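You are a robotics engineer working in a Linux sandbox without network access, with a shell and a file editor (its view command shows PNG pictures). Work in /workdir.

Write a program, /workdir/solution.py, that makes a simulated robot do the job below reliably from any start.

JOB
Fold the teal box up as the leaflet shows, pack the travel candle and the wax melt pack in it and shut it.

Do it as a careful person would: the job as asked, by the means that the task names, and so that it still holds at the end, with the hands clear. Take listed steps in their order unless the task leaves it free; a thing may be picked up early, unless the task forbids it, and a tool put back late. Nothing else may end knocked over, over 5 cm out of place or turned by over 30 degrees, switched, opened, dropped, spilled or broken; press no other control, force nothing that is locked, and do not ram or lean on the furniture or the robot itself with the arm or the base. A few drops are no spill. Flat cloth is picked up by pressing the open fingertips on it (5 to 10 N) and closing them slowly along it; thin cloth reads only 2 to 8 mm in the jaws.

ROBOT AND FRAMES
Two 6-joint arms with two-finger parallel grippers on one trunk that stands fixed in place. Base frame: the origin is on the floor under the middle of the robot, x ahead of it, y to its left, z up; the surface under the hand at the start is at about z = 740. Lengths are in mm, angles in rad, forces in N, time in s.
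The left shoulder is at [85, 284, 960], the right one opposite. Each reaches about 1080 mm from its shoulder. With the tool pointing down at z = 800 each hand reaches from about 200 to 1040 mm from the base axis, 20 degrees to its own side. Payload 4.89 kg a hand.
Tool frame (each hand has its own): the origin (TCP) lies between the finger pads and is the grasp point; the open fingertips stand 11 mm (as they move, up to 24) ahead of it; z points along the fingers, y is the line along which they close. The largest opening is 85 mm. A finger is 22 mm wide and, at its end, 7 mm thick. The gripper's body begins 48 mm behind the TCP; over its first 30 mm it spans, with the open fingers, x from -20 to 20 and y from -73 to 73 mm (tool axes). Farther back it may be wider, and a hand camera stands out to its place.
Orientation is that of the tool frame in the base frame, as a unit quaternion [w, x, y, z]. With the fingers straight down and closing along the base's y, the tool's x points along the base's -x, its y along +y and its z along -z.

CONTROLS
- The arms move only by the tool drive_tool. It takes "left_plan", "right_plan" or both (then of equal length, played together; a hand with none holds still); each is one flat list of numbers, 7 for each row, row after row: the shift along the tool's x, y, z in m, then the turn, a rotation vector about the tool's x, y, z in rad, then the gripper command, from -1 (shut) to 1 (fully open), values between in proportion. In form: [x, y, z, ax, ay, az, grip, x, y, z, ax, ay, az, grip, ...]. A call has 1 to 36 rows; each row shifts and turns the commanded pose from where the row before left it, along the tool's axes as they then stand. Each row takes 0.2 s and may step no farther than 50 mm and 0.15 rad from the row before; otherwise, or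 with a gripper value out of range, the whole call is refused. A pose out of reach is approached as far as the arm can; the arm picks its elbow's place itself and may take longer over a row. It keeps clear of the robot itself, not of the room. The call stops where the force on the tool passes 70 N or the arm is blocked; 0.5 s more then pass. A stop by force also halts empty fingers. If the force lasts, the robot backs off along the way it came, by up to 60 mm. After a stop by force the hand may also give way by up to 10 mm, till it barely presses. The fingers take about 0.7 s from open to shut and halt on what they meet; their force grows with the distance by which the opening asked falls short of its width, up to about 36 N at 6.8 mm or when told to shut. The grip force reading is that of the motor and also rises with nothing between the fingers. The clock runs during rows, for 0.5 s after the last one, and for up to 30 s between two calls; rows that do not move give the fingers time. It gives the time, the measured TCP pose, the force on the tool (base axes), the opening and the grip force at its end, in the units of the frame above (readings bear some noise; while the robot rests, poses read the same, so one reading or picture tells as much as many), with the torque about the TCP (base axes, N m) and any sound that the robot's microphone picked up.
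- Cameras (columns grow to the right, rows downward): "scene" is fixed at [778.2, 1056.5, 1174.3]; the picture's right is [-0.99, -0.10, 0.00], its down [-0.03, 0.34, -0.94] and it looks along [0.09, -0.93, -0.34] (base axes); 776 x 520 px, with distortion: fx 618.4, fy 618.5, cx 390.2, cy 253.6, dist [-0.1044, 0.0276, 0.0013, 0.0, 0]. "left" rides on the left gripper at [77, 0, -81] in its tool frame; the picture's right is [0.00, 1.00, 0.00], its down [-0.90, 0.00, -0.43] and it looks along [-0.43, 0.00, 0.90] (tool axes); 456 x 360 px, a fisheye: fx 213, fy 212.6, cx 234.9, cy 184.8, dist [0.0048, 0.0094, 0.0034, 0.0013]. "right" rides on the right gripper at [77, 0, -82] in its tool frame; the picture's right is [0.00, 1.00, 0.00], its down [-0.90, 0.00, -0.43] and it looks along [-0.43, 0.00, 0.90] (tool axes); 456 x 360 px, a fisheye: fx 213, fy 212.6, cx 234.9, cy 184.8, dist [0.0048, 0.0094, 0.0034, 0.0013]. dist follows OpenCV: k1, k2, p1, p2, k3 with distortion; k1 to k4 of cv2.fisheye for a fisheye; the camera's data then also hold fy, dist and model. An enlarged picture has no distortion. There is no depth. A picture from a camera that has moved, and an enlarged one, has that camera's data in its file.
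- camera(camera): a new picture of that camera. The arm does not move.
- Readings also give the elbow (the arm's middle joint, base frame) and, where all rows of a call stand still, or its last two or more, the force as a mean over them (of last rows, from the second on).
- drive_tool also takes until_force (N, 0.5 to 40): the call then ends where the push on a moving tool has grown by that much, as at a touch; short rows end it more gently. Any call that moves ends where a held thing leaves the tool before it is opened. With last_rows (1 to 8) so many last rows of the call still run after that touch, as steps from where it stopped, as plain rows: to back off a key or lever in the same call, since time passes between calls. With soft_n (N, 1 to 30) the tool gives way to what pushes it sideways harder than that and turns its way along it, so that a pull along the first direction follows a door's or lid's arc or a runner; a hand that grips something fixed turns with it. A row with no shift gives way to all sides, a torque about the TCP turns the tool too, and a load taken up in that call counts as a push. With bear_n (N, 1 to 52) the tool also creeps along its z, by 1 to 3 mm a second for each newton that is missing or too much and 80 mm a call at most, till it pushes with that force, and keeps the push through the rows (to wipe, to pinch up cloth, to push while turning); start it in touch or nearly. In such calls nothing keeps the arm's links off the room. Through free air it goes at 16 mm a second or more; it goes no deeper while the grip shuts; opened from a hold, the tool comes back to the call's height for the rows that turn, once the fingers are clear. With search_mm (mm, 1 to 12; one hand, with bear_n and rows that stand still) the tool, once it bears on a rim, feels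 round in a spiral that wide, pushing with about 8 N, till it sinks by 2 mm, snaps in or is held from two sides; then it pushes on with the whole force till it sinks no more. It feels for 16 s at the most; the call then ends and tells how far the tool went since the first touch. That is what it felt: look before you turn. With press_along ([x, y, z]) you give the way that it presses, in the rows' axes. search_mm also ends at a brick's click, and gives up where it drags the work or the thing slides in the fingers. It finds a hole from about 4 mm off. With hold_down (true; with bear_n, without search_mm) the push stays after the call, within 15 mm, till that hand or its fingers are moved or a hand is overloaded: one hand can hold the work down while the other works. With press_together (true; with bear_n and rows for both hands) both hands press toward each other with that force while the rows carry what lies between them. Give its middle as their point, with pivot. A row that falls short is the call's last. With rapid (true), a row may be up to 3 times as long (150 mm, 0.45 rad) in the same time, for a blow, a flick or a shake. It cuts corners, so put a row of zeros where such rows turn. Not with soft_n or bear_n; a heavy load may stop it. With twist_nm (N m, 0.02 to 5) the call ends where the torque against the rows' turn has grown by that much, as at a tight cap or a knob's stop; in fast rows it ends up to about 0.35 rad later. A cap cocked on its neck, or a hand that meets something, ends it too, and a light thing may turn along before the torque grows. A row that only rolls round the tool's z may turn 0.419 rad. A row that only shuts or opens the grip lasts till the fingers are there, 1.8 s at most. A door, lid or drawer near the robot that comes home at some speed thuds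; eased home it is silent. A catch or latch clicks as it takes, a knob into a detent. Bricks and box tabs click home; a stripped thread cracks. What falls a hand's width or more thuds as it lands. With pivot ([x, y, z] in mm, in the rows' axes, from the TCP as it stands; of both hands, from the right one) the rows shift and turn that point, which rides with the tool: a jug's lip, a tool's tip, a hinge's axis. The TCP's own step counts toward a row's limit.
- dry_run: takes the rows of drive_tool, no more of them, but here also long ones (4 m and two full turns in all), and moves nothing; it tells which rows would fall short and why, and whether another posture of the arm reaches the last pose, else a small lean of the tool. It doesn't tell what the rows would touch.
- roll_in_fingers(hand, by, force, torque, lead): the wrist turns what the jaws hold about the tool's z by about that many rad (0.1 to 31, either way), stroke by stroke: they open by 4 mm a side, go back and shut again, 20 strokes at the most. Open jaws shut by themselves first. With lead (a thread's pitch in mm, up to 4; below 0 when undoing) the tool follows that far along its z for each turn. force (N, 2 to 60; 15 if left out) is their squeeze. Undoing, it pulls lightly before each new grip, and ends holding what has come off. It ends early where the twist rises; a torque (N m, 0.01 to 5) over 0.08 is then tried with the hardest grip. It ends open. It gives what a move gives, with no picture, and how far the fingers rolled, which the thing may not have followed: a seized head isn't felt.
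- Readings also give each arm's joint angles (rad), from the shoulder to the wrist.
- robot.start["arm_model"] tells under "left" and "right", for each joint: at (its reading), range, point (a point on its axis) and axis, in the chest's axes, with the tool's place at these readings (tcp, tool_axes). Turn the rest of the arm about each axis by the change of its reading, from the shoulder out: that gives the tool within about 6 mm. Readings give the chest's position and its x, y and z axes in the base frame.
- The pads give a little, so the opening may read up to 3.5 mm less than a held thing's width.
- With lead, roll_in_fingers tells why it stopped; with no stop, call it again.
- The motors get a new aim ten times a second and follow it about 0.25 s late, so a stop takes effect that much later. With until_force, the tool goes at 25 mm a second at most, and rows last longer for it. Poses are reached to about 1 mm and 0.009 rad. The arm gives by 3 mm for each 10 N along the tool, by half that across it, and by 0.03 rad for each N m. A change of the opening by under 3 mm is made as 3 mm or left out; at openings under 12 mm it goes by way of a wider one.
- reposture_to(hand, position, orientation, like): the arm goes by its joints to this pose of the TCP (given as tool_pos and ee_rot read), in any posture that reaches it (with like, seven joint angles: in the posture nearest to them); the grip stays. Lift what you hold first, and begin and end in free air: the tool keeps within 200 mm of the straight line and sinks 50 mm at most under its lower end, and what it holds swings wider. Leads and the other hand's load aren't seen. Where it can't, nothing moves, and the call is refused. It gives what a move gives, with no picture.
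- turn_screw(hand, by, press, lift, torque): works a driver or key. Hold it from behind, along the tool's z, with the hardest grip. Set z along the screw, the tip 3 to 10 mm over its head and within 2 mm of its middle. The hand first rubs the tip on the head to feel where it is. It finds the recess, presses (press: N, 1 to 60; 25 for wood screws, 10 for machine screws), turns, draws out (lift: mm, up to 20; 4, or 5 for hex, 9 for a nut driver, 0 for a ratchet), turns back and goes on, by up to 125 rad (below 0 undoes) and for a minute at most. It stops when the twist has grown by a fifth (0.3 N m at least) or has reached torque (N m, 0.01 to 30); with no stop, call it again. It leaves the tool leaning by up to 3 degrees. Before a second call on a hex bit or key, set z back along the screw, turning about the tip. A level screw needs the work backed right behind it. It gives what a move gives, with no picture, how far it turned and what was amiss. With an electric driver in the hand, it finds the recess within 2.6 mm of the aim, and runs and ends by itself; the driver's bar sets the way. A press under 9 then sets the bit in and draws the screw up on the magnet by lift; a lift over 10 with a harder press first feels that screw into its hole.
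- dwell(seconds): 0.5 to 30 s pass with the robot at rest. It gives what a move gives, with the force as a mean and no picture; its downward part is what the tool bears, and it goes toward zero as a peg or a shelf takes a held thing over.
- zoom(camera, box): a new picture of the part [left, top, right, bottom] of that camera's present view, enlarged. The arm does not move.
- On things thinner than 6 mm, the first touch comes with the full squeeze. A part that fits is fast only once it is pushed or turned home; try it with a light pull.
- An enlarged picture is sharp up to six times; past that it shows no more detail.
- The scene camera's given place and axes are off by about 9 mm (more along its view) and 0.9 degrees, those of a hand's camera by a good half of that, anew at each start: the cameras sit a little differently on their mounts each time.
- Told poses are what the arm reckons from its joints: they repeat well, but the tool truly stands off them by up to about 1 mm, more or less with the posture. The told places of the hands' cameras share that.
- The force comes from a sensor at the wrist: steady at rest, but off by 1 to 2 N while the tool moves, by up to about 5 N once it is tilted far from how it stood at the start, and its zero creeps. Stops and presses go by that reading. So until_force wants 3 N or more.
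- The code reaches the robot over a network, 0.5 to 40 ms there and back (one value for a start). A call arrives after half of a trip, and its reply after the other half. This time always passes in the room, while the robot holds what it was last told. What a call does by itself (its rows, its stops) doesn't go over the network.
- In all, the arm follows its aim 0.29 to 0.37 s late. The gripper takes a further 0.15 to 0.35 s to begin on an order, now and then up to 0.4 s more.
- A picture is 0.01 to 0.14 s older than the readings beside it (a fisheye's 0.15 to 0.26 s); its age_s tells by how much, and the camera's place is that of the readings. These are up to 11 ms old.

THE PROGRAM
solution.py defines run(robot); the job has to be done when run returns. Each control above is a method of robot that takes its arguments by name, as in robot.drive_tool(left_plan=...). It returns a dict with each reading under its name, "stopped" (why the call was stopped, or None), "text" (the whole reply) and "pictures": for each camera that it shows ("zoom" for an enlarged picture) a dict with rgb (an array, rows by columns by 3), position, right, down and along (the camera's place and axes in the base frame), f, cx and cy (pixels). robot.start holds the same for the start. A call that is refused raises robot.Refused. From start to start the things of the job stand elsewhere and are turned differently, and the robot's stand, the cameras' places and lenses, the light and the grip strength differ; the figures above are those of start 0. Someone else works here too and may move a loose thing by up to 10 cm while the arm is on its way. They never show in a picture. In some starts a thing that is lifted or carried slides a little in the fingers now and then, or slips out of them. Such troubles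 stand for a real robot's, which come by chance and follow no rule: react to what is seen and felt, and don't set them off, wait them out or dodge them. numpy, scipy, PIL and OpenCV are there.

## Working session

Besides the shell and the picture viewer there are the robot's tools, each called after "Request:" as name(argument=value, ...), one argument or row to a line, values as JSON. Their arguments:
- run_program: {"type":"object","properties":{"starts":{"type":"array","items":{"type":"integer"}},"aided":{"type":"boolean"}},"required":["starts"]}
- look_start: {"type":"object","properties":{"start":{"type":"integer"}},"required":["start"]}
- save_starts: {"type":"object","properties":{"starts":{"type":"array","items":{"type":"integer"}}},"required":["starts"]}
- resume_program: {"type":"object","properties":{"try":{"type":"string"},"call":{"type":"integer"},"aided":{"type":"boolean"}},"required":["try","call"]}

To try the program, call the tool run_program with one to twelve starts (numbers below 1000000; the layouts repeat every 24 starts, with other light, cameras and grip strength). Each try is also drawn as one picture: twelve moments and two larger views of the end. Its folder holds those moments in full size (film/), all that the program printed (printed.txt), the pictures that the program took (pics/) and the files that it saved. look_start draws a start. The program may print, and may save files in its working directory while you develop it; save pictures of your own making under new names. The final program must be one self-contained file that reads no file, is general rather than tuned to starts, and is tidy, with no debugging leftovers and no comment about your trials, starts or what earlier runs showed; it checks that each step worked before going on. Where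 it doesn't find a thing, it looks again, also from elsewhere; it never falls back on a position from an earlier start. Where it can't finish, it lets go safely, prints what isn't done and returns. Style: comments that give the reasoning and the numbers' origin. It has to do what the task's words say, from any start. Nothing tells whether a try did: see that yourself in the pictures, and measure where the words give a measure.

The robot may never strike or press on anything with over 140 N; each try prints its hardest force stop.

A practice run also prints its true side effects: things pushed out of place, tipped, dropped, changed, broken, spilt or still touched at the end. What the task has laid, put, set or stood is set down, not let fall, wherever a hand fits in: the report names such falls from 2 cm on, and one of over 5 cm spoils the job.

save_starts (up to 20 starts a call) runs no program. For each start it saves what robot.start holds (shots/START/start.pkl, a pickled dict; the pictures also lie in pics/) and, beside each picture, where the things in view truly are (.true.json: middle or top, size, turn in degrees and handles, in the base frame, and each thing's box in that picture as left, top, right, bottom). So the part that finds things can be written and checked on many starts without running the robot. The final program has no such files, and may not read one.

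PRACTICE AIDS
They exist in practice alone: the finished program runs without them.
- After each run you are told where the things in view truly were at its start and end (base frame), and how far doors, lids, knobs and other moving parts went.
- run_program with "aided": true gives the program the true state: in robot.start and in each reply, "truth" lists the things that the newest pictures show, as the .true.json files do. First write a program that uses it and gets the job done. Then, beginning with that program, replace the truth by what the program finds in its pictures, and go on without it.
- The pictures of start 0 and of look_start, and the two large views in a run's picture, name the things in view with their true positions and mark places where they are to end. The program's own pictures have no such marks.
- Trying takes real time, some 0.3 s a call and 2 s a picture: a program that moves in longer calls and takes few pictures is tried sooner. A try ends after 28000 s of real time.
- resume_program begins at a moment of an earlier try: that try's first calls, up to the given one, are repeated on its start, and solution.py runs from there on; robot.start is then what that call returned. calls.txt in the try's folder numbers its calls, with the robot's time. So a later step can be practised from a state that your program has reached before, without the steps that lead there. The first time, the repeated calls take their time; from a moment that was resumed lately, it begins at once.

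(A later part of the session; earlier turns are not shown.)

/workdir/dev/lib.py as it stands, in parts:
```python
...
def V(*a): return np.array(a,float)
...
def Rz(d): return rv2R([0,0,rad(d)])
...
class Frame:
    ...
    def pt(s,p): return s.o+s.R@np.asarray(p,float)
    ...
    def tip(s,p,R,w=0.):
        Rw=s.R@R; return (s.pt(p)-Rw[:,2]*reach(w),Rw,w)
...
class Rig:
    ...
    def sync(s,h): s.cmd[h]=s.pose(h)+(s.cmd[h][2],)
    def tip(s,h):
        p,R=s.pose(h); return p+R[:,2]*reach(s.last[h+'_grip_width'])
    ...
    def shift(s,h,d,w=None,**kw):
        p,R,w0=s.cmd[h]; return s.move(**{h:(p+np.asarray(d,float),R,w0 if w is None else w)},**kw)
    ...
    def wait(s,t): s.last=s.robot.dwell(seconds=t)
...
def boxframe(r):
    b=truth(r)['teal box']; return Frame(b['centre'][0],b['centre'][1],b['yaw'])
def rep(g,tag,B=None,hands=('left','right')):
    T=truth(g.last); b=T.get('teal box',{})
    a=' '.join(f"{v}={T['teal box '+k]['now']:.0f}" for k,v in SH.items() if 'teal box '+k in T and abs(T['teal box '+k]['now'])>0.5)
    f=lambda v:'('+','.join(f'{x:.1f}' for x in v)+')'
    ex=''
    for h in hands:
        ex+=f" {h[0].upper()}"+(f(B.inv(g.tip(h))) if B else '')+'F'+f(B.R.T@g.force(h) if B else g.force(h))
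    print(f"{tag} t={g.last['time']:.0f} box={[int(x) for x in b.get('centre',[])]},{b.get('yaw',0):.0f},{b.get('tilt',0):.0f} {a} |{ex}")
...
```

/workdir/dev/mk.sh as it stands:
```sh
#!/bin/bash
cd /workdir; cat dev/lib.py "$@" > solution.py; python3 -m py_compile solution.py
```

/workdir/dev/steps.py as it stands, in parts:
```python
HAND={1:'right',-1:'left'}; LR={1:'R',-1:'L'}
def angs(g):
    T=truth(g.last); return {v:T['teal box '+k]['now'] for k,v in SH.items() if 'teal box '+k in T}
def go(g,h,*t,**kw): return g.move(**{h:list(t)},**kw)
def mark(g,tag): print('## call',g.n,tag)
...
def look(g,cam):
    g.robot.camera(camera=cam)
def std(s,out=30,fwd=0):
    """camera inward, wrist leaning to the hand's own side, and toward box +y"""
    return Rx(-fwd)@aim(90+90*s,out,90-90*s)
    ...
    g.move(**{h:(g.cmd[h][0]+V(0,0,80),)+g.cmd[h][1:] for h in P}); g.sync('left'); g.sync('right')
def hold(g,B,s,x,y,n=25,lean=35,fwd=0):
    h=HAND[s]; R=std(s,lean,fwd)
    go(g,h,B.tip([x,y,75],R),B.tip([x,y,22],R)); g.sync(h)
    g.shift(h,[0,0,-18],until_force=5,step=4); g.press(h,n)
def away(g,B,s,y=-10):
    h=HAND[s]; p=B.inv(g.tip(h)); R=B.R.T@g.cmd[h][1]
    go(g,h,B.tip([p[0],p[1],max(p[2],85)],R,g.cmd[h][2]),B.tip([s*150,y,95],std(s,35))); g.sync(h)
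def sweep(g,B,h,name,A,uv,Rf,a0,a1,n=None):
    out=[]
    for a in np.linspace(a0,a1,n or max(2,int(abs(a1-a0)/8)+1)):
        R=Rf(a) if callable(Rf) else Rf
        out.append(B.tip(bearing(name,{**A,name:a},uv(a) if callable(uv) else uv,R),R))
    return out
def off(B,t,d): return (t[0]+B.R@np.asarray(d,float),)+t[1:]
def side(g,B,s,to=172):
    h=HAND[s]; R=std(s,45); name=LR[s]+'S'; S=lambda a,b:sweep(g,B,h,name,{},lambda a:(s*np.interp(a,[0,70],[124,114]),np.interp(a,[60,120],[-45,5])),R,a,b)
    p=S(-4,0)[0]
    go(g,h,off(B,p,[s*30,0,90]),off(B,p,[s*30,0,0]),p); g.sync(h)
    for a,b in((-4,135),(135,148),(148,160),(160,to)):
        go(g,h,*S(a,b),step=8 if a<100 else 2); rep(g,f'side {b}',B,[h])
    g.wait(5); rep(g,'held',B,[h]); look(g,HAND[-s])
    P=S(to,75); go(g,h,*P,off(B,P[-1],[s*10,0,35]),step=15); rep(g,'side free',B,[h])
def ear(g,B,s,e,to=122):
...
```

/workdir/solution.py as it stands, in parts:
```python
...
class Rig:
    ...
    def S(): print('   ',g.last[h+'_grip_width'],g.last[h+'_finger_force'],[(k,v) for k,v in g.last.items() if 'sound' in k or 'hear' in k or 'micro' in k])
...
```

```bash
cd /workdir
python3 - <<'E'
s=open('dev/steps.py').read()
s=s.replace("HAND={1:'right',-1:'left'}; LR={1:'R',-1:'L'}","LR={1:'R',-1:'L'}\ndef hand(B,s): return 'right' if s*B.R[1,0]<0 else 'left'")
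s=s.replace("HAND[s]","hand(B,s)").replace("HAND[-s]","hand(B,-s)")
s=s.replace("lean=35,fwd=0):","lean=35,fwd=0,z=3):").replace("go(g,h,B.tip([x,y,75],R),B.tip([x,y,22],R))","go(g,h,B.tip([x,y,z+72],R),B.tip([x,y,z+19],R))")
s+='''
def turn(g,B,G,s=-1):
    h=hand(B,s); R=std(s,0); p=[0,-60.6,18]
    go(g,h,B.tip([0,-60.6,90],R,35),B.tip(p,R,35)); g.sync(h); go(g,h,B.tip(p,R,0),hold=3); g.sync(h); rep(g,'pinched',B,[h])
    c=V(0,60,0); P=[]
    for t in np.linspace(0,1,19):
        yaw=B.yaw+t*(G.yaw-B.yaw); o=B.pt(c)+t*(G.pt(c)-B.pt(c))-Rz(yaw)@c
        P.append(Frame(o[0],o[1],yaw).tip(p,R,0))
    go(g,h,*P); rep(g,'turned',G,[h]); go(g,h,G.tip(p,R,35),hold=3); go(g,h,G.tip([0,-60.6,110],R,35))
    go(g,h,G.tip([-s*60,0,130],Rz(90*s)@R),G.tip([-s*150,60,110],std(-s,35)))
def wing(g,B,s,to=168):
    h=hand(B,s); R=std(s,45); name=LR[s]+'W'; S=lambda a,b:sweep(g,B,h,name,{},lambda a:(s*np.interp(a,[0,70],[111.5,103]),np.interp(a,[60,120],[192,172])),R,a,b)
    p=S(-4,0)[0]
    go(g,h,off(B,p,[s*30,0,90]),off(B,p,[s*30,0,0]),p); g.sync(h)
    go(g,h,*S(-4,to),step=8); g.wait(4); rep(g,'held',B,[h])
    P=S(to,80); go(g,h,*P,off(B,P[-1],[s*10,0,35]),step=15); rep(g,'wing free',B,[h])
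def flap(g,B,s,to=172):
    h=hand(B,s); S=lambda a,b:sweep(g,B,h,'FL',{},lambda a:(s*np.interp(a,[0,50,100],[65,55,25]),np.interp(a,[0,150],[246,249])),lambda a:std(s,np.interp(a,[50,120],[45,25]),np.interp(a,[60,150],[15,10])),a,b)
    p=S(-6,0)[0]
    go(g,h,off(B,p,[s*40,20,90]),off(B,p,[s*40,20,0]),p); g.sync(h)
    for a,b in((-6,45),(45,100),(100,to)):
        go(g,h,*S(a,b),step=8); rep(g,f'flap {b}',B,[h])
    g.wait(4); rep(g,'held',B,[h])
    P=S(to,85); go(g,h,*P,off(B,P[-1],[s*10,10,35]),step=15); rep(g,'flap free',B,[h])
'''
open('dev/steps.py','w').write(s)
E
cat > dev/e7.py <<'E'
def run(robot):
    g=Rig(robot); B=boxframe(g.last)
    away(g,B,1); g.shift('right',[0,-150,0]); away(g,B,-1)
    turn(g,B,Frame(533+150,0,-270)); look(g,'left'); look(g,'scene'); B=boxframe(g.last); mark(g,'turned')
    for s in(1,-1):
        away(g,B,s,60); hold(g,B,-s,-s*10,10,15); ear(g,B,s,1,135); away(g,B,s,60); away(g,B,-s,60); B=boxframe(g.last)
    mark(g,'ears')
    for s in(-1,1):
        hold(g,B,-s,-s*10,135); look(g,hand(B,-s)); wing(g,B,s); away(g,B,s,180)
        if s==1: flap(g,B,s); look(g,hand(B,-s)); away(g,B,s,180)
        away(g,B,-s,140); B=boxframe(g.last)
    mark(g,'wings')
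E
dev/mk.sh dev/model.py dev/steps.py dev/e7.py; tail -1 runs/027_start15/calls.txt
```

```text
80 178.1 s camera
```

Request:
resume_program(
  try="027_start15",
  call=80,
  aided=true,
)

```text
start 15: the program crashed; ended at 204 s after 10 calls; force stops 0; side effects: none; picture: runs/028_start15/film.png
truly, at the start (base frame, mm): teal box middle [735.0, -130.0, 741.0], turned -105.0 degrees; travel candle middle [817.0, 123.0, 754.0], turned 78.0 degrees; teal box inside top [737.0, -131.0, 743.0], turned -105.0 degrees; wax melt pack middle [739.0, -315.0, 751.0], turned -130.0 degrees; teal box right side middle [709.0, -229.0, 741.0], turned to 0.0 degrees (shut 90.0, open 0.0); teal box right front ear middle [625.0, -207.0, 741.0], turned to -0.0 degrees (shut 90.0, open 0.0); teal box right back ear middle [790.0, -250.0, 741.0], turned to 0.0 degrees (shut 90.0, open 0.0); teal box front wall middle [653.0, -109.0, 741.0], turned to -0.0 degrees (shut 90.0, open 0.0); teal box wall top middle [630.0, -103.0, 741.0], turned to -0.0 degrees (shut 90.0, open 0.0); teal box right lid wing middle [873.0, -262.0, 741.0], turned to 0.0 degrees (shut 90.0, open 0.0); teal box inner wall middle [607.0, -97.0, 741.0], turned to 0.0 degrees (shut 90.0, open 0.0); teal box back wall middle [817.0, -152.0, 741.0], turned to -0.0 degrees (shut 90.0, open 0.0); teal box lid middle [894.0, -173.0, 741.0], turned to -0.0 degrees (shut 90.0, open 0.0); teal box left front ear middle [678.0, -10.0, 741.0], turned to -0.0 degrees (shut 90.0, open 0.0); teal box left side middle [761.0, -32.0, 741.0], turned to 0.0 degrees (shut 90.0, open 0.0); teal box left back ear middle [842.0, -54.0, 741.0], turned to 0.0 degrees (shut 90.0, open 0.0)
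truly, at the end (base frame, mm): teal box middle [684.0, 0.0, 742.0], turned 91.0 degrees; travel candle middle [817.0, 123.0, 754.0], turned 78.0 degrees; teal box inside top [682.0, 0.0, 743.0], turned 91.0 degrees; wax melt pack middle [739.0, -315.0, 751.0], turned -130.0 degrees; teal box right side middle [683.0, 81.0, 762.0], turned to 90.4 degrees (shut 90.0, open 0.0); teal box right back ear middle [603.0, 94.0, 762.0], turned to -36.1 degrees (shut 90.0, open 0.0); teal box right front ear middle [744.0, 56.0, 762.0], turned to 89.5 degrees (shut 90.0, open 0.0); teal box wall top middle [745.0, 0.0, 783.0], turned to 77.7 degrees (shut 90.0, open 0.0); teal box inner wall middle [741.0, 0.0, 764.0], turned to 101.0 degrees (shut 90.0, open 0.0); teal box front wall middle [748.0, 0.0, 762.0], turned to 89.4 degrees (shut 90.0, open 0.0); teal box back wall middle [599.0, -1.0, 742.0], turned to -0.1 degrees (shut 90.0, open 0.0); teal box left side middle [684.0, -82.0, 762.0], turned to 90.4 degrees (shut 90.0, open 0.0); teal box right lid wing middle [516.0, 90.0, 742.0], turned to 0.0 degrees (shut 90.0, open 0.0); teal box left back ear middle [605.0, -97.0, 762.0], turned to -37.2 degrees (shut 90.0, open 0.0); teal box lid middle [519.0, -2.0, 741.0], turned to 0.0 degrees (shut 90.0, open 0.0); teal box left lid wing middle [518.0, -94.0, 742.0], turned to 0.3 degrees (shut 90.0, open 0.0)
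truly, parts that move: teal box right side turns from 90 (shut) to 0 (open) degrees: 0 at the start, 0 to 90.5 on the way, 90.4 at the end; teal box right front ear turns from 90 (shut) to 0 (open) degrees: -0 at the start, -0 to 100.3 on the way, 89.5 at the end; teal box right back ear turns from 90 (shut) to 0 (open) degrees: 0 at the start, -37.1 to 0 on the way, -36.1 at the end; teal box front wall turns from 90 (shut) to 0 (open) degrees: -0 at the start, -0 to 91.3 on the way, 89.4 at the end; teal box wall top turns from 90 (shut) to 0 (open) degrees: -0 at the start, -0 to 98.7 on the way, 77.7 at the end; teal box right lid wing turns from 90 (shut) to 0 (open) degrees: 0 at the start, 0 to 0 on the way, 0 at the end; teal box inner wall turns from 90 (shut) to 0 (open) degrees: 0 at the start, 0 to 110.1 on the way, 101 at the end; teal box back wall turns from 90 (shut) to 0 (open) degrees: -0 at the start, -0.1 to 0.1 on the way, -0.1 at the end
pinched t=188 box=[542, 2, 742],-92,0 LS=90 RS=90 LF=90 RF=90 LB=-37 RB=-36 FW=90 WT=77 IW=103 | L(-0.3,-60.9,17.5)F(-0.1,-0.1,-0.1)
turned t=197 box=[683, 0, 742],91,0 LS=90 RS=90 LF=90 RF=90 LB=-37 RB=-36 FW=90 WT=77 IW=103 | L(0.4,-60.5,17.4)F(0.2,0.4,-0.5)
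SHORT ['left hand out of reach, approached as far as the arm can: row 16 (row 16: joint 6 at its end (1 is at the shoulder); short by 10.0 mm and 0.14 rad)']
Traceback (most recent call last):
  File "solution.py", line 242, in run
    turn(g,B,Frame(533+150,0,-270)); look(g,'left'); look(g,'scene'); B=boxframe(g.last); mark(g,'turned')
    ~~~~^^^^^^^^^^^^^^^^^^^^^^^^^^^
  File "solution.py", line 224, in turn
    go(g,h,G.tip([-s*60,0,130],Rz(90*s)@R),G.tip([-s*150,60,110],std(-s,35)))
    ~~^^^^^^^^^^^^^^^^^^^^^^^^^^^^^^^^^^^^^^^^^^^^^^^^^^^^^^^^^^^^^^^^^^^^^^^
  File "solution.py", line 143, in go
    def go(g,h,*t,**kw): return g.move(**{h:list(t)},**kw)
                                ~~~~~~^^^^^^^^^^^^^^^^^^^^
  File "solution.py", line 70, in move
    if not ('until_force' in kw and 'as was asked' in (s.last['stopped'] or '')): raise RuntimeError('move failed')
                                                                                  ^^^^^^^^^^^^^^^^^^^^^^^^^^^^^^^^^
RuntimeError: move failed
```

```bash
cd /workdir; ls; ls dev; cat dev/lib.py
```

```text
__pycache__
dev
pics
runs
shots
solution.py
start0
e1.py
e2.py
e3.py
e4.py
e5.py
e6.py
e7.py
kin.py
last.sh
lib.py
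lib0.py
mk.sh
model.py
steps.py
vis.py
import numpy as np, cv2, json, pickle, os
from scipy.spatial.transform import Rotation as Rot
rad=np.radians
def V(*a): return np.array(a,float)
def unit(v): v=np.asarray(v,float); return v/np.linalg.norm(v)
def q2R(q): return Rot.from_quat([q[1],q[2],q[3],q[0]]).as_matrix()
def R2q(R):
    q=Rot.from_matrix(R).as_quat(); return [float(q[3]),float(q[0]),float(q[1]),float(q[2])]
def rv2R(v): return Rot.from_rotvec(v).as_matrix()
def R2rv(R): return Rot.from_matrix(R).as_rotvec()
def Rx(d): return rv2R([rad(d),0,0])
def Ry(d): return rv2R([0,rad(d),0])
def Rz(d): return rv2R([0,0,rad(d)])
def hdir(d): return V(np.cos(rad(d)),np.sin(rad(d)),0)
def aim(cam,lean=0,to=0):
    """tool down with the camera toward azimuth cam, then wrist leaning by lean deg toward azimuth to"""
    R=Rz(cam)@np.diag([1.,-1,-1])
    return rv2R(rad(lean)*hdir(to+90))@R
def reach(w): return 11+np.sqrt(57.5**2-(w/2-5.7)**2)-44.1
class Frame:
    def __init__(s,x,y,yaw,z=740.): s.o=V(x,y,z); s.yaw=yaw; s.R=Rz(yaw)
    def pt(s,p): return s.o+s.R@np.asarray(p,float)
    def inv(s,p): return s.R.T@(np.asarray(p,float)-s.o)
    def tip(s,p,R,w=0.):
        Rw=s.R@R; return (s.pt(p)-Rw[:,2]*reach(w),Rw,w)
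class Counted:
    def __init__(s,r,g): s.r=r; s.g=g; s.start=r.start
    def __getattr__(s,k):
        def f(**kw):
            s.g.n+=1; return getattr(s.r,k)(**kw)
        return f
class Rig:
    def __init__(s,robot):
        s.robot=Counted(robot,s); s.last=robot.start; s.cmd={}; s.n=0
        for h in('left','right'):
            w=s.last[h+'_grip_width']
            s.cmd[h]=s.pose(h)+(0. if w<5 else min(85.,w),)
    def pose(s,h): return (V(*s.last[h+'_tool_pos']),q2R(s.last[h+'_ee_rot']))
    def force(s,h): return V(*s.last.get(h+'_mean force',s.last[h+'_ft_force']))
    def sync(s,h): s.cmd[h]=s.pose(h)+(s.cmd[h][2],)
    def tip(s,h):
        p,R=s.pose(h); return p+R[:,2]*reach(s.last[h+'_grip_width'])
    def move(s,left=None,right=None,step=30.,turn=0.13,hold=0,**kw):
        paths={h:([p] if isinstance(p,tuple) else list(p)) for h,p in(('left',left),('right',right)) if p is not None}
        m=max(len(p) for p in paths.values())
        seq={h:[] for h in paths}; cur={h:s.cmd[h] for h in paths}
        for i in range(m):
            goal={h:p[min(i,len(p)-1)] for h,p in paths.items()}
            rv={h:R2rv(cur[h][1].T@goal[h][1]) for h in paths}
            n=max(1,*[int(np.ceil(max(np.linalg.norm(goal[h][0]-cur[h][0])/step,np.linalg.norm(rv[h])/turn)-1e-6)) for h in paths])
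            for h in paths:
                for k in range(1,n+1):
                    seq[h].append((cur[h][0]+(goal[h][0]-cur[h][0])*k/n,cur[h][1]@rv2R(rv[h]*k/n),goal[h][2]))
            cur=goal
        for h in seq: seq[h]+=[seq[h][-1]]*hold
        N=len(next(iter(seq.values())))
        for a in range(0,N,36):
            args={}
            for h in seq:
                rows=[];p,R,_=s.cmd[h]
                for p1,R1,w in seq[h][a:a+36]:
                    rows+=list(R.T@(p1-p)/1000)+list(R2rv(R.T@R1))+[float(np.clip(w/42.5-1,-1,1))]; p,R=p1,R1
                args[h+'_plan']=[float(x) for x in rows]; s.cmd[h]=(p,R,w)
            s.last=s.robot.drive_tool(**args,**kw)
            short=[k+': '+str(v) for k,v in s.last.items() if 'reach' in k or 'short' in str(k)]
            if short: print('SHORT',short)
            if s.last['stopped'] or short:
                if s.last['stopped'] and 'as was asked' not in s.last['stopped']: print('STOP',s.last['stopped'][:200])
                for h in seq: s.sync(h)
                if not ('until_force' in kw and 'as was asked' in (s.last['stopped'] or '')): raise RuntimeError('move failed')
                return False
        return True
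    def shift(s,h,d,w=None,**kw):
        p,R,w0=s.cmd[h]; return s.move(**{h:(p+np.asarray(d,float),R,w0 if w is None else w)},**kw)
    def press(s,h,n,rows=5):
        p,R,w=s.cmd[h]
        s.last=s.robot.drive_tool(**{h+'_plan':[0,0,0,0,0,0,w/42.5-1]*rows},bear_n=n,hold_down=True,press_along=[float(x) for x in R.T@V(0,0,-1)])
        s.sync(h)
    def wait(s,t): s.last=s.robot.dwell(seconds=t)
SH={'left side':'LS','right side':'RS','left front ear':'LF','right front ear':'RF','left back ear':'LB','right back ear':'RB','front wall':'FW','wall top':'WT','inner wall':'IW','back wall':'BW','lid':'LID','left lid wing':'LW','right lid wing':'RW','lid flap':'FL'}
def truth(r):
    T={t['name']:t for t in r.get('truth',[])}
    return T
def boxframe(r):
    b=truth(r)['teal box']; return Frame(b['centre'][0],b['centre'][1],b['yaw'])
def rep(g,tag,B=None,hands=('left','right')):
    T=truth(g.last); b=T.get('teal box',{})
    a=' '.join(f"{v}={T['teal box '+k]['now']:.0f}" for k,v in SH.items() if 'teal box '+k in T and abs(T['teal box '+k]['now'])>0.5)
    f=lambda v:'('+','.join(f'{x:.1f}' for x in v)+')'
    ex=''
    for h in hands:
        ex+=f" {h[0].upper()}"+(f(B.inv(g.tip(h))) if B else '')+'F'+f(B.R.T@g.force(h) if B else g.force(h))
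    print(f"{tag} t={g.last['time']:.0f} box={[int(x) for x in b.get('centre',[])]},{b.get('yaw',0):.0f},{b.get('tilt',0):.0f} {a} |{ex}")
def snap(g,P,half=130,cam='scene'):
    c=g.robot.start['pictures'].get('scene') or getattr(g,'sc',None)
    if c is None: c=g.sc=g.robot.camera(camera='scene')['pictures']['scene']
    P=np.asarray(P)-c['position']; z=P@c['along']
    u=c['cx']+c['f']*(P@c['right'])/z;v=c['cy']+c['f']*(P@c['down'])/z; a=half*c['f']/z
    return g.robot.zoom(camera='scene',box=[int(max(0,u-1.5*a)),int(max(0,v-a)),int(min(775,u+1.5*a)),int(min(519,v+a))])
```

```bash
cd /workdir; cat dev/model.py; cat dev/steps.py; cat dev/e7.py; cat dev/mk.sh dev/last.sh
```

```text
# name: (parent, point on the crease, direction away from it, outline) in the flat blank
def _panels():
    P={'base':(None,None,None,[(-81.5,-64),(81.5,-64),(81.5,64),(-81.5,64)])}
    sym=lambda half:half+[(-x,y) for x,y in half[::-1]]
    P['FW']=('base',(0,-64),(0,-1),sym([(82,-64),(82,-105.3)]))
    P['WT']=('FW',(0,-105.3),(0,-1),sym([(79,-105.3),(79,-112.1)]))
    P['IW']=('WT',(0,-112.1),(0,-1),sym([(79,-112.1),(76,-152),(61,-152),(58,-155),(30,-155),(27,-152)]))
    P['BW']=('base',(0,64),(0,1),sym([(82,64),(82,105.3)]))
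    P['LID']=('BW',(0,105.3),(0,1),sym([(78,105.3),(78,223.2)]))
    P['FL']=('LID',(0,223.2),(0,1),sym([(72,223.2),(60.5,256)]))
    for s,c in((1,'R'),(-1,'L')):
        m=lambda pts:[(s*x,y) for x,y in pts]
        P[c+'S']=('base',(s*81.5,0),(s,0),m([(81.5,-61),(123,-61),(123,61),(81.5,61)]))
        P[c+'F']=(c+'S',(s*103,-61),(0,-1),m([(85,-61),(121.5,-61),(121.5,-93),(111,-113.5),(85,-113.5)]))
        P[c+'B']=(c+'S',(s*103,61),(0,1),m([(85,61),(121.5,61),(121.5,90),(112,108.5),(85,108.5)]))
        P[c+'W']=('LID',(s*77,165),(s,0),m([(77,109),(80,109),(90,113.5),(100,126),(110.5,146),(110.5,204),(77,216.5)]))
    return P
PANELS=_panels()
def place(name,A):
    """rotation and shift that take flat-blank points of a panel to the box frame"""
    parent,h,d,_=PANELS[name]
    if parent is None: return np.eye(3),np.zeros(3)
    R0,t0=place(parent,A); h=V(*h,1.5); R=rv2R(rad(A.get(name,0))*np.cross(V(*d,0),V(0,0,1)))
    return R0@R,t0+R0@(h-R@h)
def inside(poly,p):
    poly=np.asarray(poly,float); a=poly; b=np.roll(poly,-1,0); x,y=p[:,0,None],p[:,1,None]
    with np.errstate(all='ignore'):
        return (((a[:,1]>y)!=(b[:,1]>y))&(x<a[:,0]+(y-a[:,1])*(b[:,0]-a[:,0])/(b[:,1]-a[:,1]))).sum(1)%2==1
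_h=np.arange(0,60,1.); _u=np.linspace(-1,1,9)
def finger_points(sign=0,w=0):
    hx=np.interp(_h,[0,37,45,60],[11,11,19.5,19.5]); hy=np.interp(_h,[0,2,7,14,37,45,60],[5.5,7.5,9,15,17,30,42])
    Y=(lambda y,v:sign*(w/2+y*(v+1)/2)) if sign else (lambda y,v:y*v)
    return np.array([(x*u,Y(y,v),-h) for h,x,y in zip(_h,hx,hy) for u in _u for v in _u if abs(u)==1 or abs(v)==1 or h==0])
FINGER=finger_points()
def bearing(name,A,uv,R,gap=0.,pts=None):
    """tip of the shut fingers that lie against the outer face of a panel, over its point uv"""
    Rp,t=place(name,A); q=(FINGER if pts is None else pts)@(Rp.T@R).T+V(*uv,0)
    over=inside(PANELS[name][3],q)
    return t+Rp@V(*uv,-q[over,2].max()-gap)
LR={1:'R',-1:'L'}
def hand(B,s): return 'right' if s*B.R[1,0]<0 else 'left'
def angs(g):
    T=truth(g.last); return {v:T['teal box '+k]['now'] for k,v in SH.items() if 'teal box '+k in T}
def go(g,h,*t,**kw): return g.move(**{h:list(t)},**kw)
def mark(g,tag): print('## call',g.n,tag)
def lift(g,h,dz=70):
    g.shift(h,[0,0,dz]); g.sync(h)
def look(g,cam):
    g.robot.camera(camera=cam)
def std(s,out=30,fwd=0):
    """camera inward, wrist leaning to the hand's own side, and toward box +y"""
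    return Rx(-fwd)@aim(90+90*s,out,90-90*s)
def steer(g,B,G,pl,pr,n=8):
    W=Frame(0,0,0); P={'left':pl,'right':pr}; R={'left':aim(180,10,90),'right':aim(180,10,-90)}
    T=lambda F,z,dy=0:{h:W.tip([*F.pt([*P[h],0])[:2],z],Rz(dy)@R[h]) for h in P}
    g.move(**T(B,70)); g.move(**T(B,12))
    z={}
    for h in P:
        g.sync(h); g.shift(h,[0,0,-15],until_force=5,step=4); g.shift(h,[0,0,2]); z[h]=g.cmd[h][0][2]-2
    c=(V(*pl,0)+V(*pr,0))/2; c0,c1=B.pt(c),G.pt(c); path={h:[] for h in P}
    for t in np.linspace(0,1,9):
        yaw=B.yaw+t*(G.yaw-B.yaw); o=c0+t*(c1-c0)-Rz(yaw)@c
        for h,v in T(Frame(o[0],o[1],yaw),0,t*(G.yaw-B.yaw)).items(): path[h].append((V(*v[0][:2],z[h]-1.5),v[1],0.))
    g.move(**{h:p[0] for h,p in path.items()},hold=1); rep(g,'pressed',B)
    g.move(**path,step=10,turn=0.06); rep(g,'moved',G)
    g.move(**{h:(g.cmd[h][0]+V(0,0,80),)+g.cmd[h][1:] for h in P}); g.sync('left'); g.sync('right')
def hold(g,B,s,x,y,n=25,lean=35,fwd=0,z=3):
    h=hand(B,s); R=std(s,lean,fwd)
    go(g,h,B.tip([x,y,z+72],R),B.tip([x,y,z+19],R)); g.sync(h)
    g.shift(h,[0,0,-18],until_force=5,step=4); g.press(h,n)
def away(g,B,s,y=-10):
    h=hand(B,s); p=B.inv(g.tip(h)); R=B.R.T@g.cmd[h][1]
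    go(g,h,B.tip([p[0],p[1],max(p[2],85)],R,g.cmd[h][2]),B.tip([s*150,y,95],std(s,35))); g.sync(h)
def sweep(g,B,h,name,A,uv,Rf,a0,a1,n=None):
    out=[]
    for a in np.linspace(a0,a1,n or max(2,int(abs(a1-a0)/8)+1)):
        R=Rf(a) if callable(Rf) else Rf
        out.append(B.tip(bearing(name,{**A,name:a},uv(a) if callable(uv) else uv,R),R))
    return out
def off(B,t,d): return (t[0]+B.R@np.asarray(d,float),)+t[1:]
def side(g,B,s,to=172):
    h=hand(B,s); R=std(s,45); name=LR[s]+'S'; S=lambda a,b:sweep(g,B,h,name,{},lambda a:(s*np.interp(a,[0,70],[124,114]),np.interp(a,[60,120],[-45,5])),R,a,b)
    p=S(-4,0)[0]
    go(g,h,off(B,p,[s*30,0,90]),off(B,p,[s*30,0,0]),p); g.sync(h)
    for a,b in((-4,135),(135,148),(148,160),(160,to)):
        go(g,h,*S(a,b),step=8 if a<100 else 2); rep(g,f'side {b}',B,[h])
    g.wait(5); rep(g,'held',B,[h]); look(g,hand(B,-s))
    P=S(to,75); go(g,h,*P,off(B,P[-1],[s*10,0,35]),step=15); rep(g,'side free',B,[h])
def ear(g,B,s,e,to=122):
    h=hand(B,s); A=angs(g); name=LR[s]+('F' if e<0 else 'B'); R=std(s,20,e*25)
    S=lambda a,b:sweep(g,B,h,name,A,(s*100,e*98),R,a,b)
    a0=A[name]-14; p=S(a0,0)[0]
    go(g,h,off(B,p,[s*10,0,70]),off(B,p,[s*10,0,0]),p); g.sync(h)
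    for a,b in((a0,to),):
        go(g,h,*S(a,b),step=8); rep(g,f'ear {b}',B,[h])
    g.wait(3); rep(g,'held',B,[h])
    P=S(to,50); go(g,h,*P,off(B,P[-1],[0,0,50]),step=15); rep(g,'ear free',B,[h])

def front(g,B,s=1):
    h=hand(B,s); R=std(s,45,-15); S=lambda a,b:sweep(g,B,h,'FW',{},lambda a:(s*np.interp(a,[0,60],[82,70]),-96),R,a,b)
    p=S(-5,0)[0]
    go(g,h,off(B,p,[s*40,-15,90]),off(B,p,[s*40,-15,0]),p); g.sync(h)
    for a,b in((-5,30),(30,60),(60,92)):
        go(g,h,*S(a,b),step=8); rep(g,f'front {b}',B,[h])
    g.wait(3); rep(g,'held',B,[h])
def chainpose(B,fw,a,x=35,v=-132,w=0.,out=25,s=1):
    Rp,t=place('IW',{'FW':fw,'WT':a/2,'IW':a/2})
    return B.tip(t+Rp@V(s*x,v,1.5),std(s,out,fw+a-90),w)
def crease(g,B,h='right'):
    R=std(1,25); C=lambda *a,**k:chainpose(B,*a,**k)
    go(g,h,off(B,g.cmd[h],[0,-45,-10]),off(B,g.cmd[h],[35,-45,-5]),B.tip([110,-120,110],R,85),B.tip([35,-100,110],R,85),B.tip([35,-100,50],R,85))
    go(g,h,B.tip([35,-75,62],R,85),C(88,0,w=40),step=10); go(g,h,C(88,0),hold=4); rep(g,'pinched',B,[h]); print(g.last[h+'_grip_width'])
    go(g,h,*[C(88-60*t,104*t) for t in np.linspace(0,1,9)],step=8); rep(g,'creased',B,[h]); g.wait(3); look(g,'left')
    go(g,h,*[C(28+56*t,104-52*t) for t in np.linspace(0,1,9)],step=8); rep(g,'upright',B,[h]); g.wait(2); look(g,'left')
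    go(g,h,*[C(84-30*t,52+5*t) for t in np.linspace(0,1,4)],step=8); go(g,h,C(54,57,w=35),hold=2); go(g,h,C(54,57,v=-180,w=35)); rep(g,'let go',B,[h])

def turn(g,B,G,s=-1):
    h=hand(B,s); R=std(s,0); p=[0,-60.6,18]
    go(g,h,B.tip([0,-60.6,90],R,35),B.tip(p,R,35)); g.sync(h); go(g,h,B.tip(p,R,0),hold=3); g.sync(h); rep(g,'pinched',B,[h])
    c=V(0,60,0); P=[]
    for t in np.linspace(0,1,19):
        yaw=B.yaw+t*(G.yaw-B.yaw); o=B.pt(c)+t*(G.pt(c)-B.pt(c))-Rz(yaw)@c
        P.append(Frame(o[0],o[1],yaw).tip(p,R,0))
    go(g,h,*P); rep(g,'turned',G,[h]); go(g,h,G.tip(p,R,35),hold=3); go(g,h,G.tip([0,-60.6,110],R,35))
    go(g,h,G.tip([-s*60,0,130],Rz(90*s)@R),G.tip([-s*150,60,110],std(-s,35)))
def wing(g,B,s,to=168):
    h=hand(B,s); R=std(s,45); name=LR[s]+'W'; S=lambda a,b:sweep(g,B,h,name,{},lambda a:(s*np.interp(a,[0,70],[111.5,103]),np.interp(a,[60,120],[192,172])),R,a,b)
    p=S(-4,0)[0]
    go(g,h,off(B,p,[s*30,0,90]),off(B,p,[s*30,0,0]),p); g.sync(h)
    go(g,h,*S(-4,to),step=8); g.wait(4); rep(g,'held',B,[h])
    P=S(to,80); go(g,h,*P,off(B,P[-1],[s*10,0,35]),step=15); rep(g,'wing free',B,[h])
def flap(g,B,s,to=172):
    h=hand(B,s); S=lambda a,b:sweep(g,B,h,'FL',{},lambda a:(s*np.interp(a,[0,50,100],[65,55,25]),np.interp(a,[0,150],[246,249])),lambda a:std(s,np.interp(a,[50,120],[45,25]),np.interp(a,[60,150],[15,10])),a,b)
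    p=S(-6,0)[0]
    go(g,h,off(B,p,[s*40,20,90]),off(B,p,[s*40,20,0]),p); g.sync(h)
    for a,b in((-6,45),(45,100),(100,to)):
        go(g,h,*S(a,b),step=8); rep(g,f'flap {b}',B,[h])
    g.wait(4); rep(g,'held',B,[h])
    P=S(to,85); go(g,h,*P,off(B,P[-1],[s*10,10,35]),step=15); rep(g,'flap free',B,[h])
def run(robot):
    g=Rig(robot); B=boxframe(g.last)
    away(g,B,1); g.shift('right',[0,-150,0]); away(g,B,-1)
    turn(g,B,Frame(533+150,0,-270)); look(g,'left'); look(g,'scene'); B=boxframe(g.last); mark(g,'turned')
    for s in(1,-1):
        away(g,B,s,60); hold(g,B,-s,-s*10,10,15); ear(g,B,s,1,135); away(g,B,s,60); away(g,B,-s,60); B=boxframe(g.last)
    mark(g,'ears')
    for s in(-1,1):
        hold(g,B,-s,-s*10,135); look(g,hand(B,-s)); wing(g,B,s); away(g,B,s,180)
        if s==1: flap(g,B,s); look(g,hand(B,-s)); away(g,B,s,180)
        away(g,B,-s,140); B=boxframe(g.last)
    mark(g,'wings')
#!/bin/bash
cd /workdir; cat dev/lib.py "$@" > solution.py; python3 -m py_compile solution.py
#!/bin/bash
# print last run's output and build a sheet of its pictures
cd /workdir; d=$(ls -dt runs/* | head -1); echo $d; cat $d/printed.txt | tail -${2:-80}
python3 - "$d" "${1:-3}" <<'PY'
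import sys,glob,cv2,numpy as np
d=sys.argv[1];nc=int(sys.argv[2])
f=[x for x in sorted(glob.glob(d+'/pics/*.png')) if not x.split('/')[-1].startswith('000')][-12:]
if f:
    W=1500//nc;H=W*2//3;ims=[]
    for x in f:
        im=cv2.imread(x);s=min(W/im.shape[1],H/im.shape[0]);im=cv2.resize(im,None,fx=s,fy=s,interpolation=cv2.INTER_AREA)
        o=np.zeros((H,W,3),np.uint8);o[:im.shape[0],:im.shape[1]]=im[:H,:W];o=(255*(o/255.)**0.75).astype(np.uint8);cv2.putText(o,x.split('/')[-1][:-4],(4,14),0,0.5,(0,0,255));ims.append(o)
    while len(ims)%nc: ims.append(np.zeros((H,W,3),np.uint8))
    cv2.imwrite('pics/sheet.png',np.vstack([np.hstack(ims[i:i+nc]) for i in range(0,len(ims),nc)]))
PY
```

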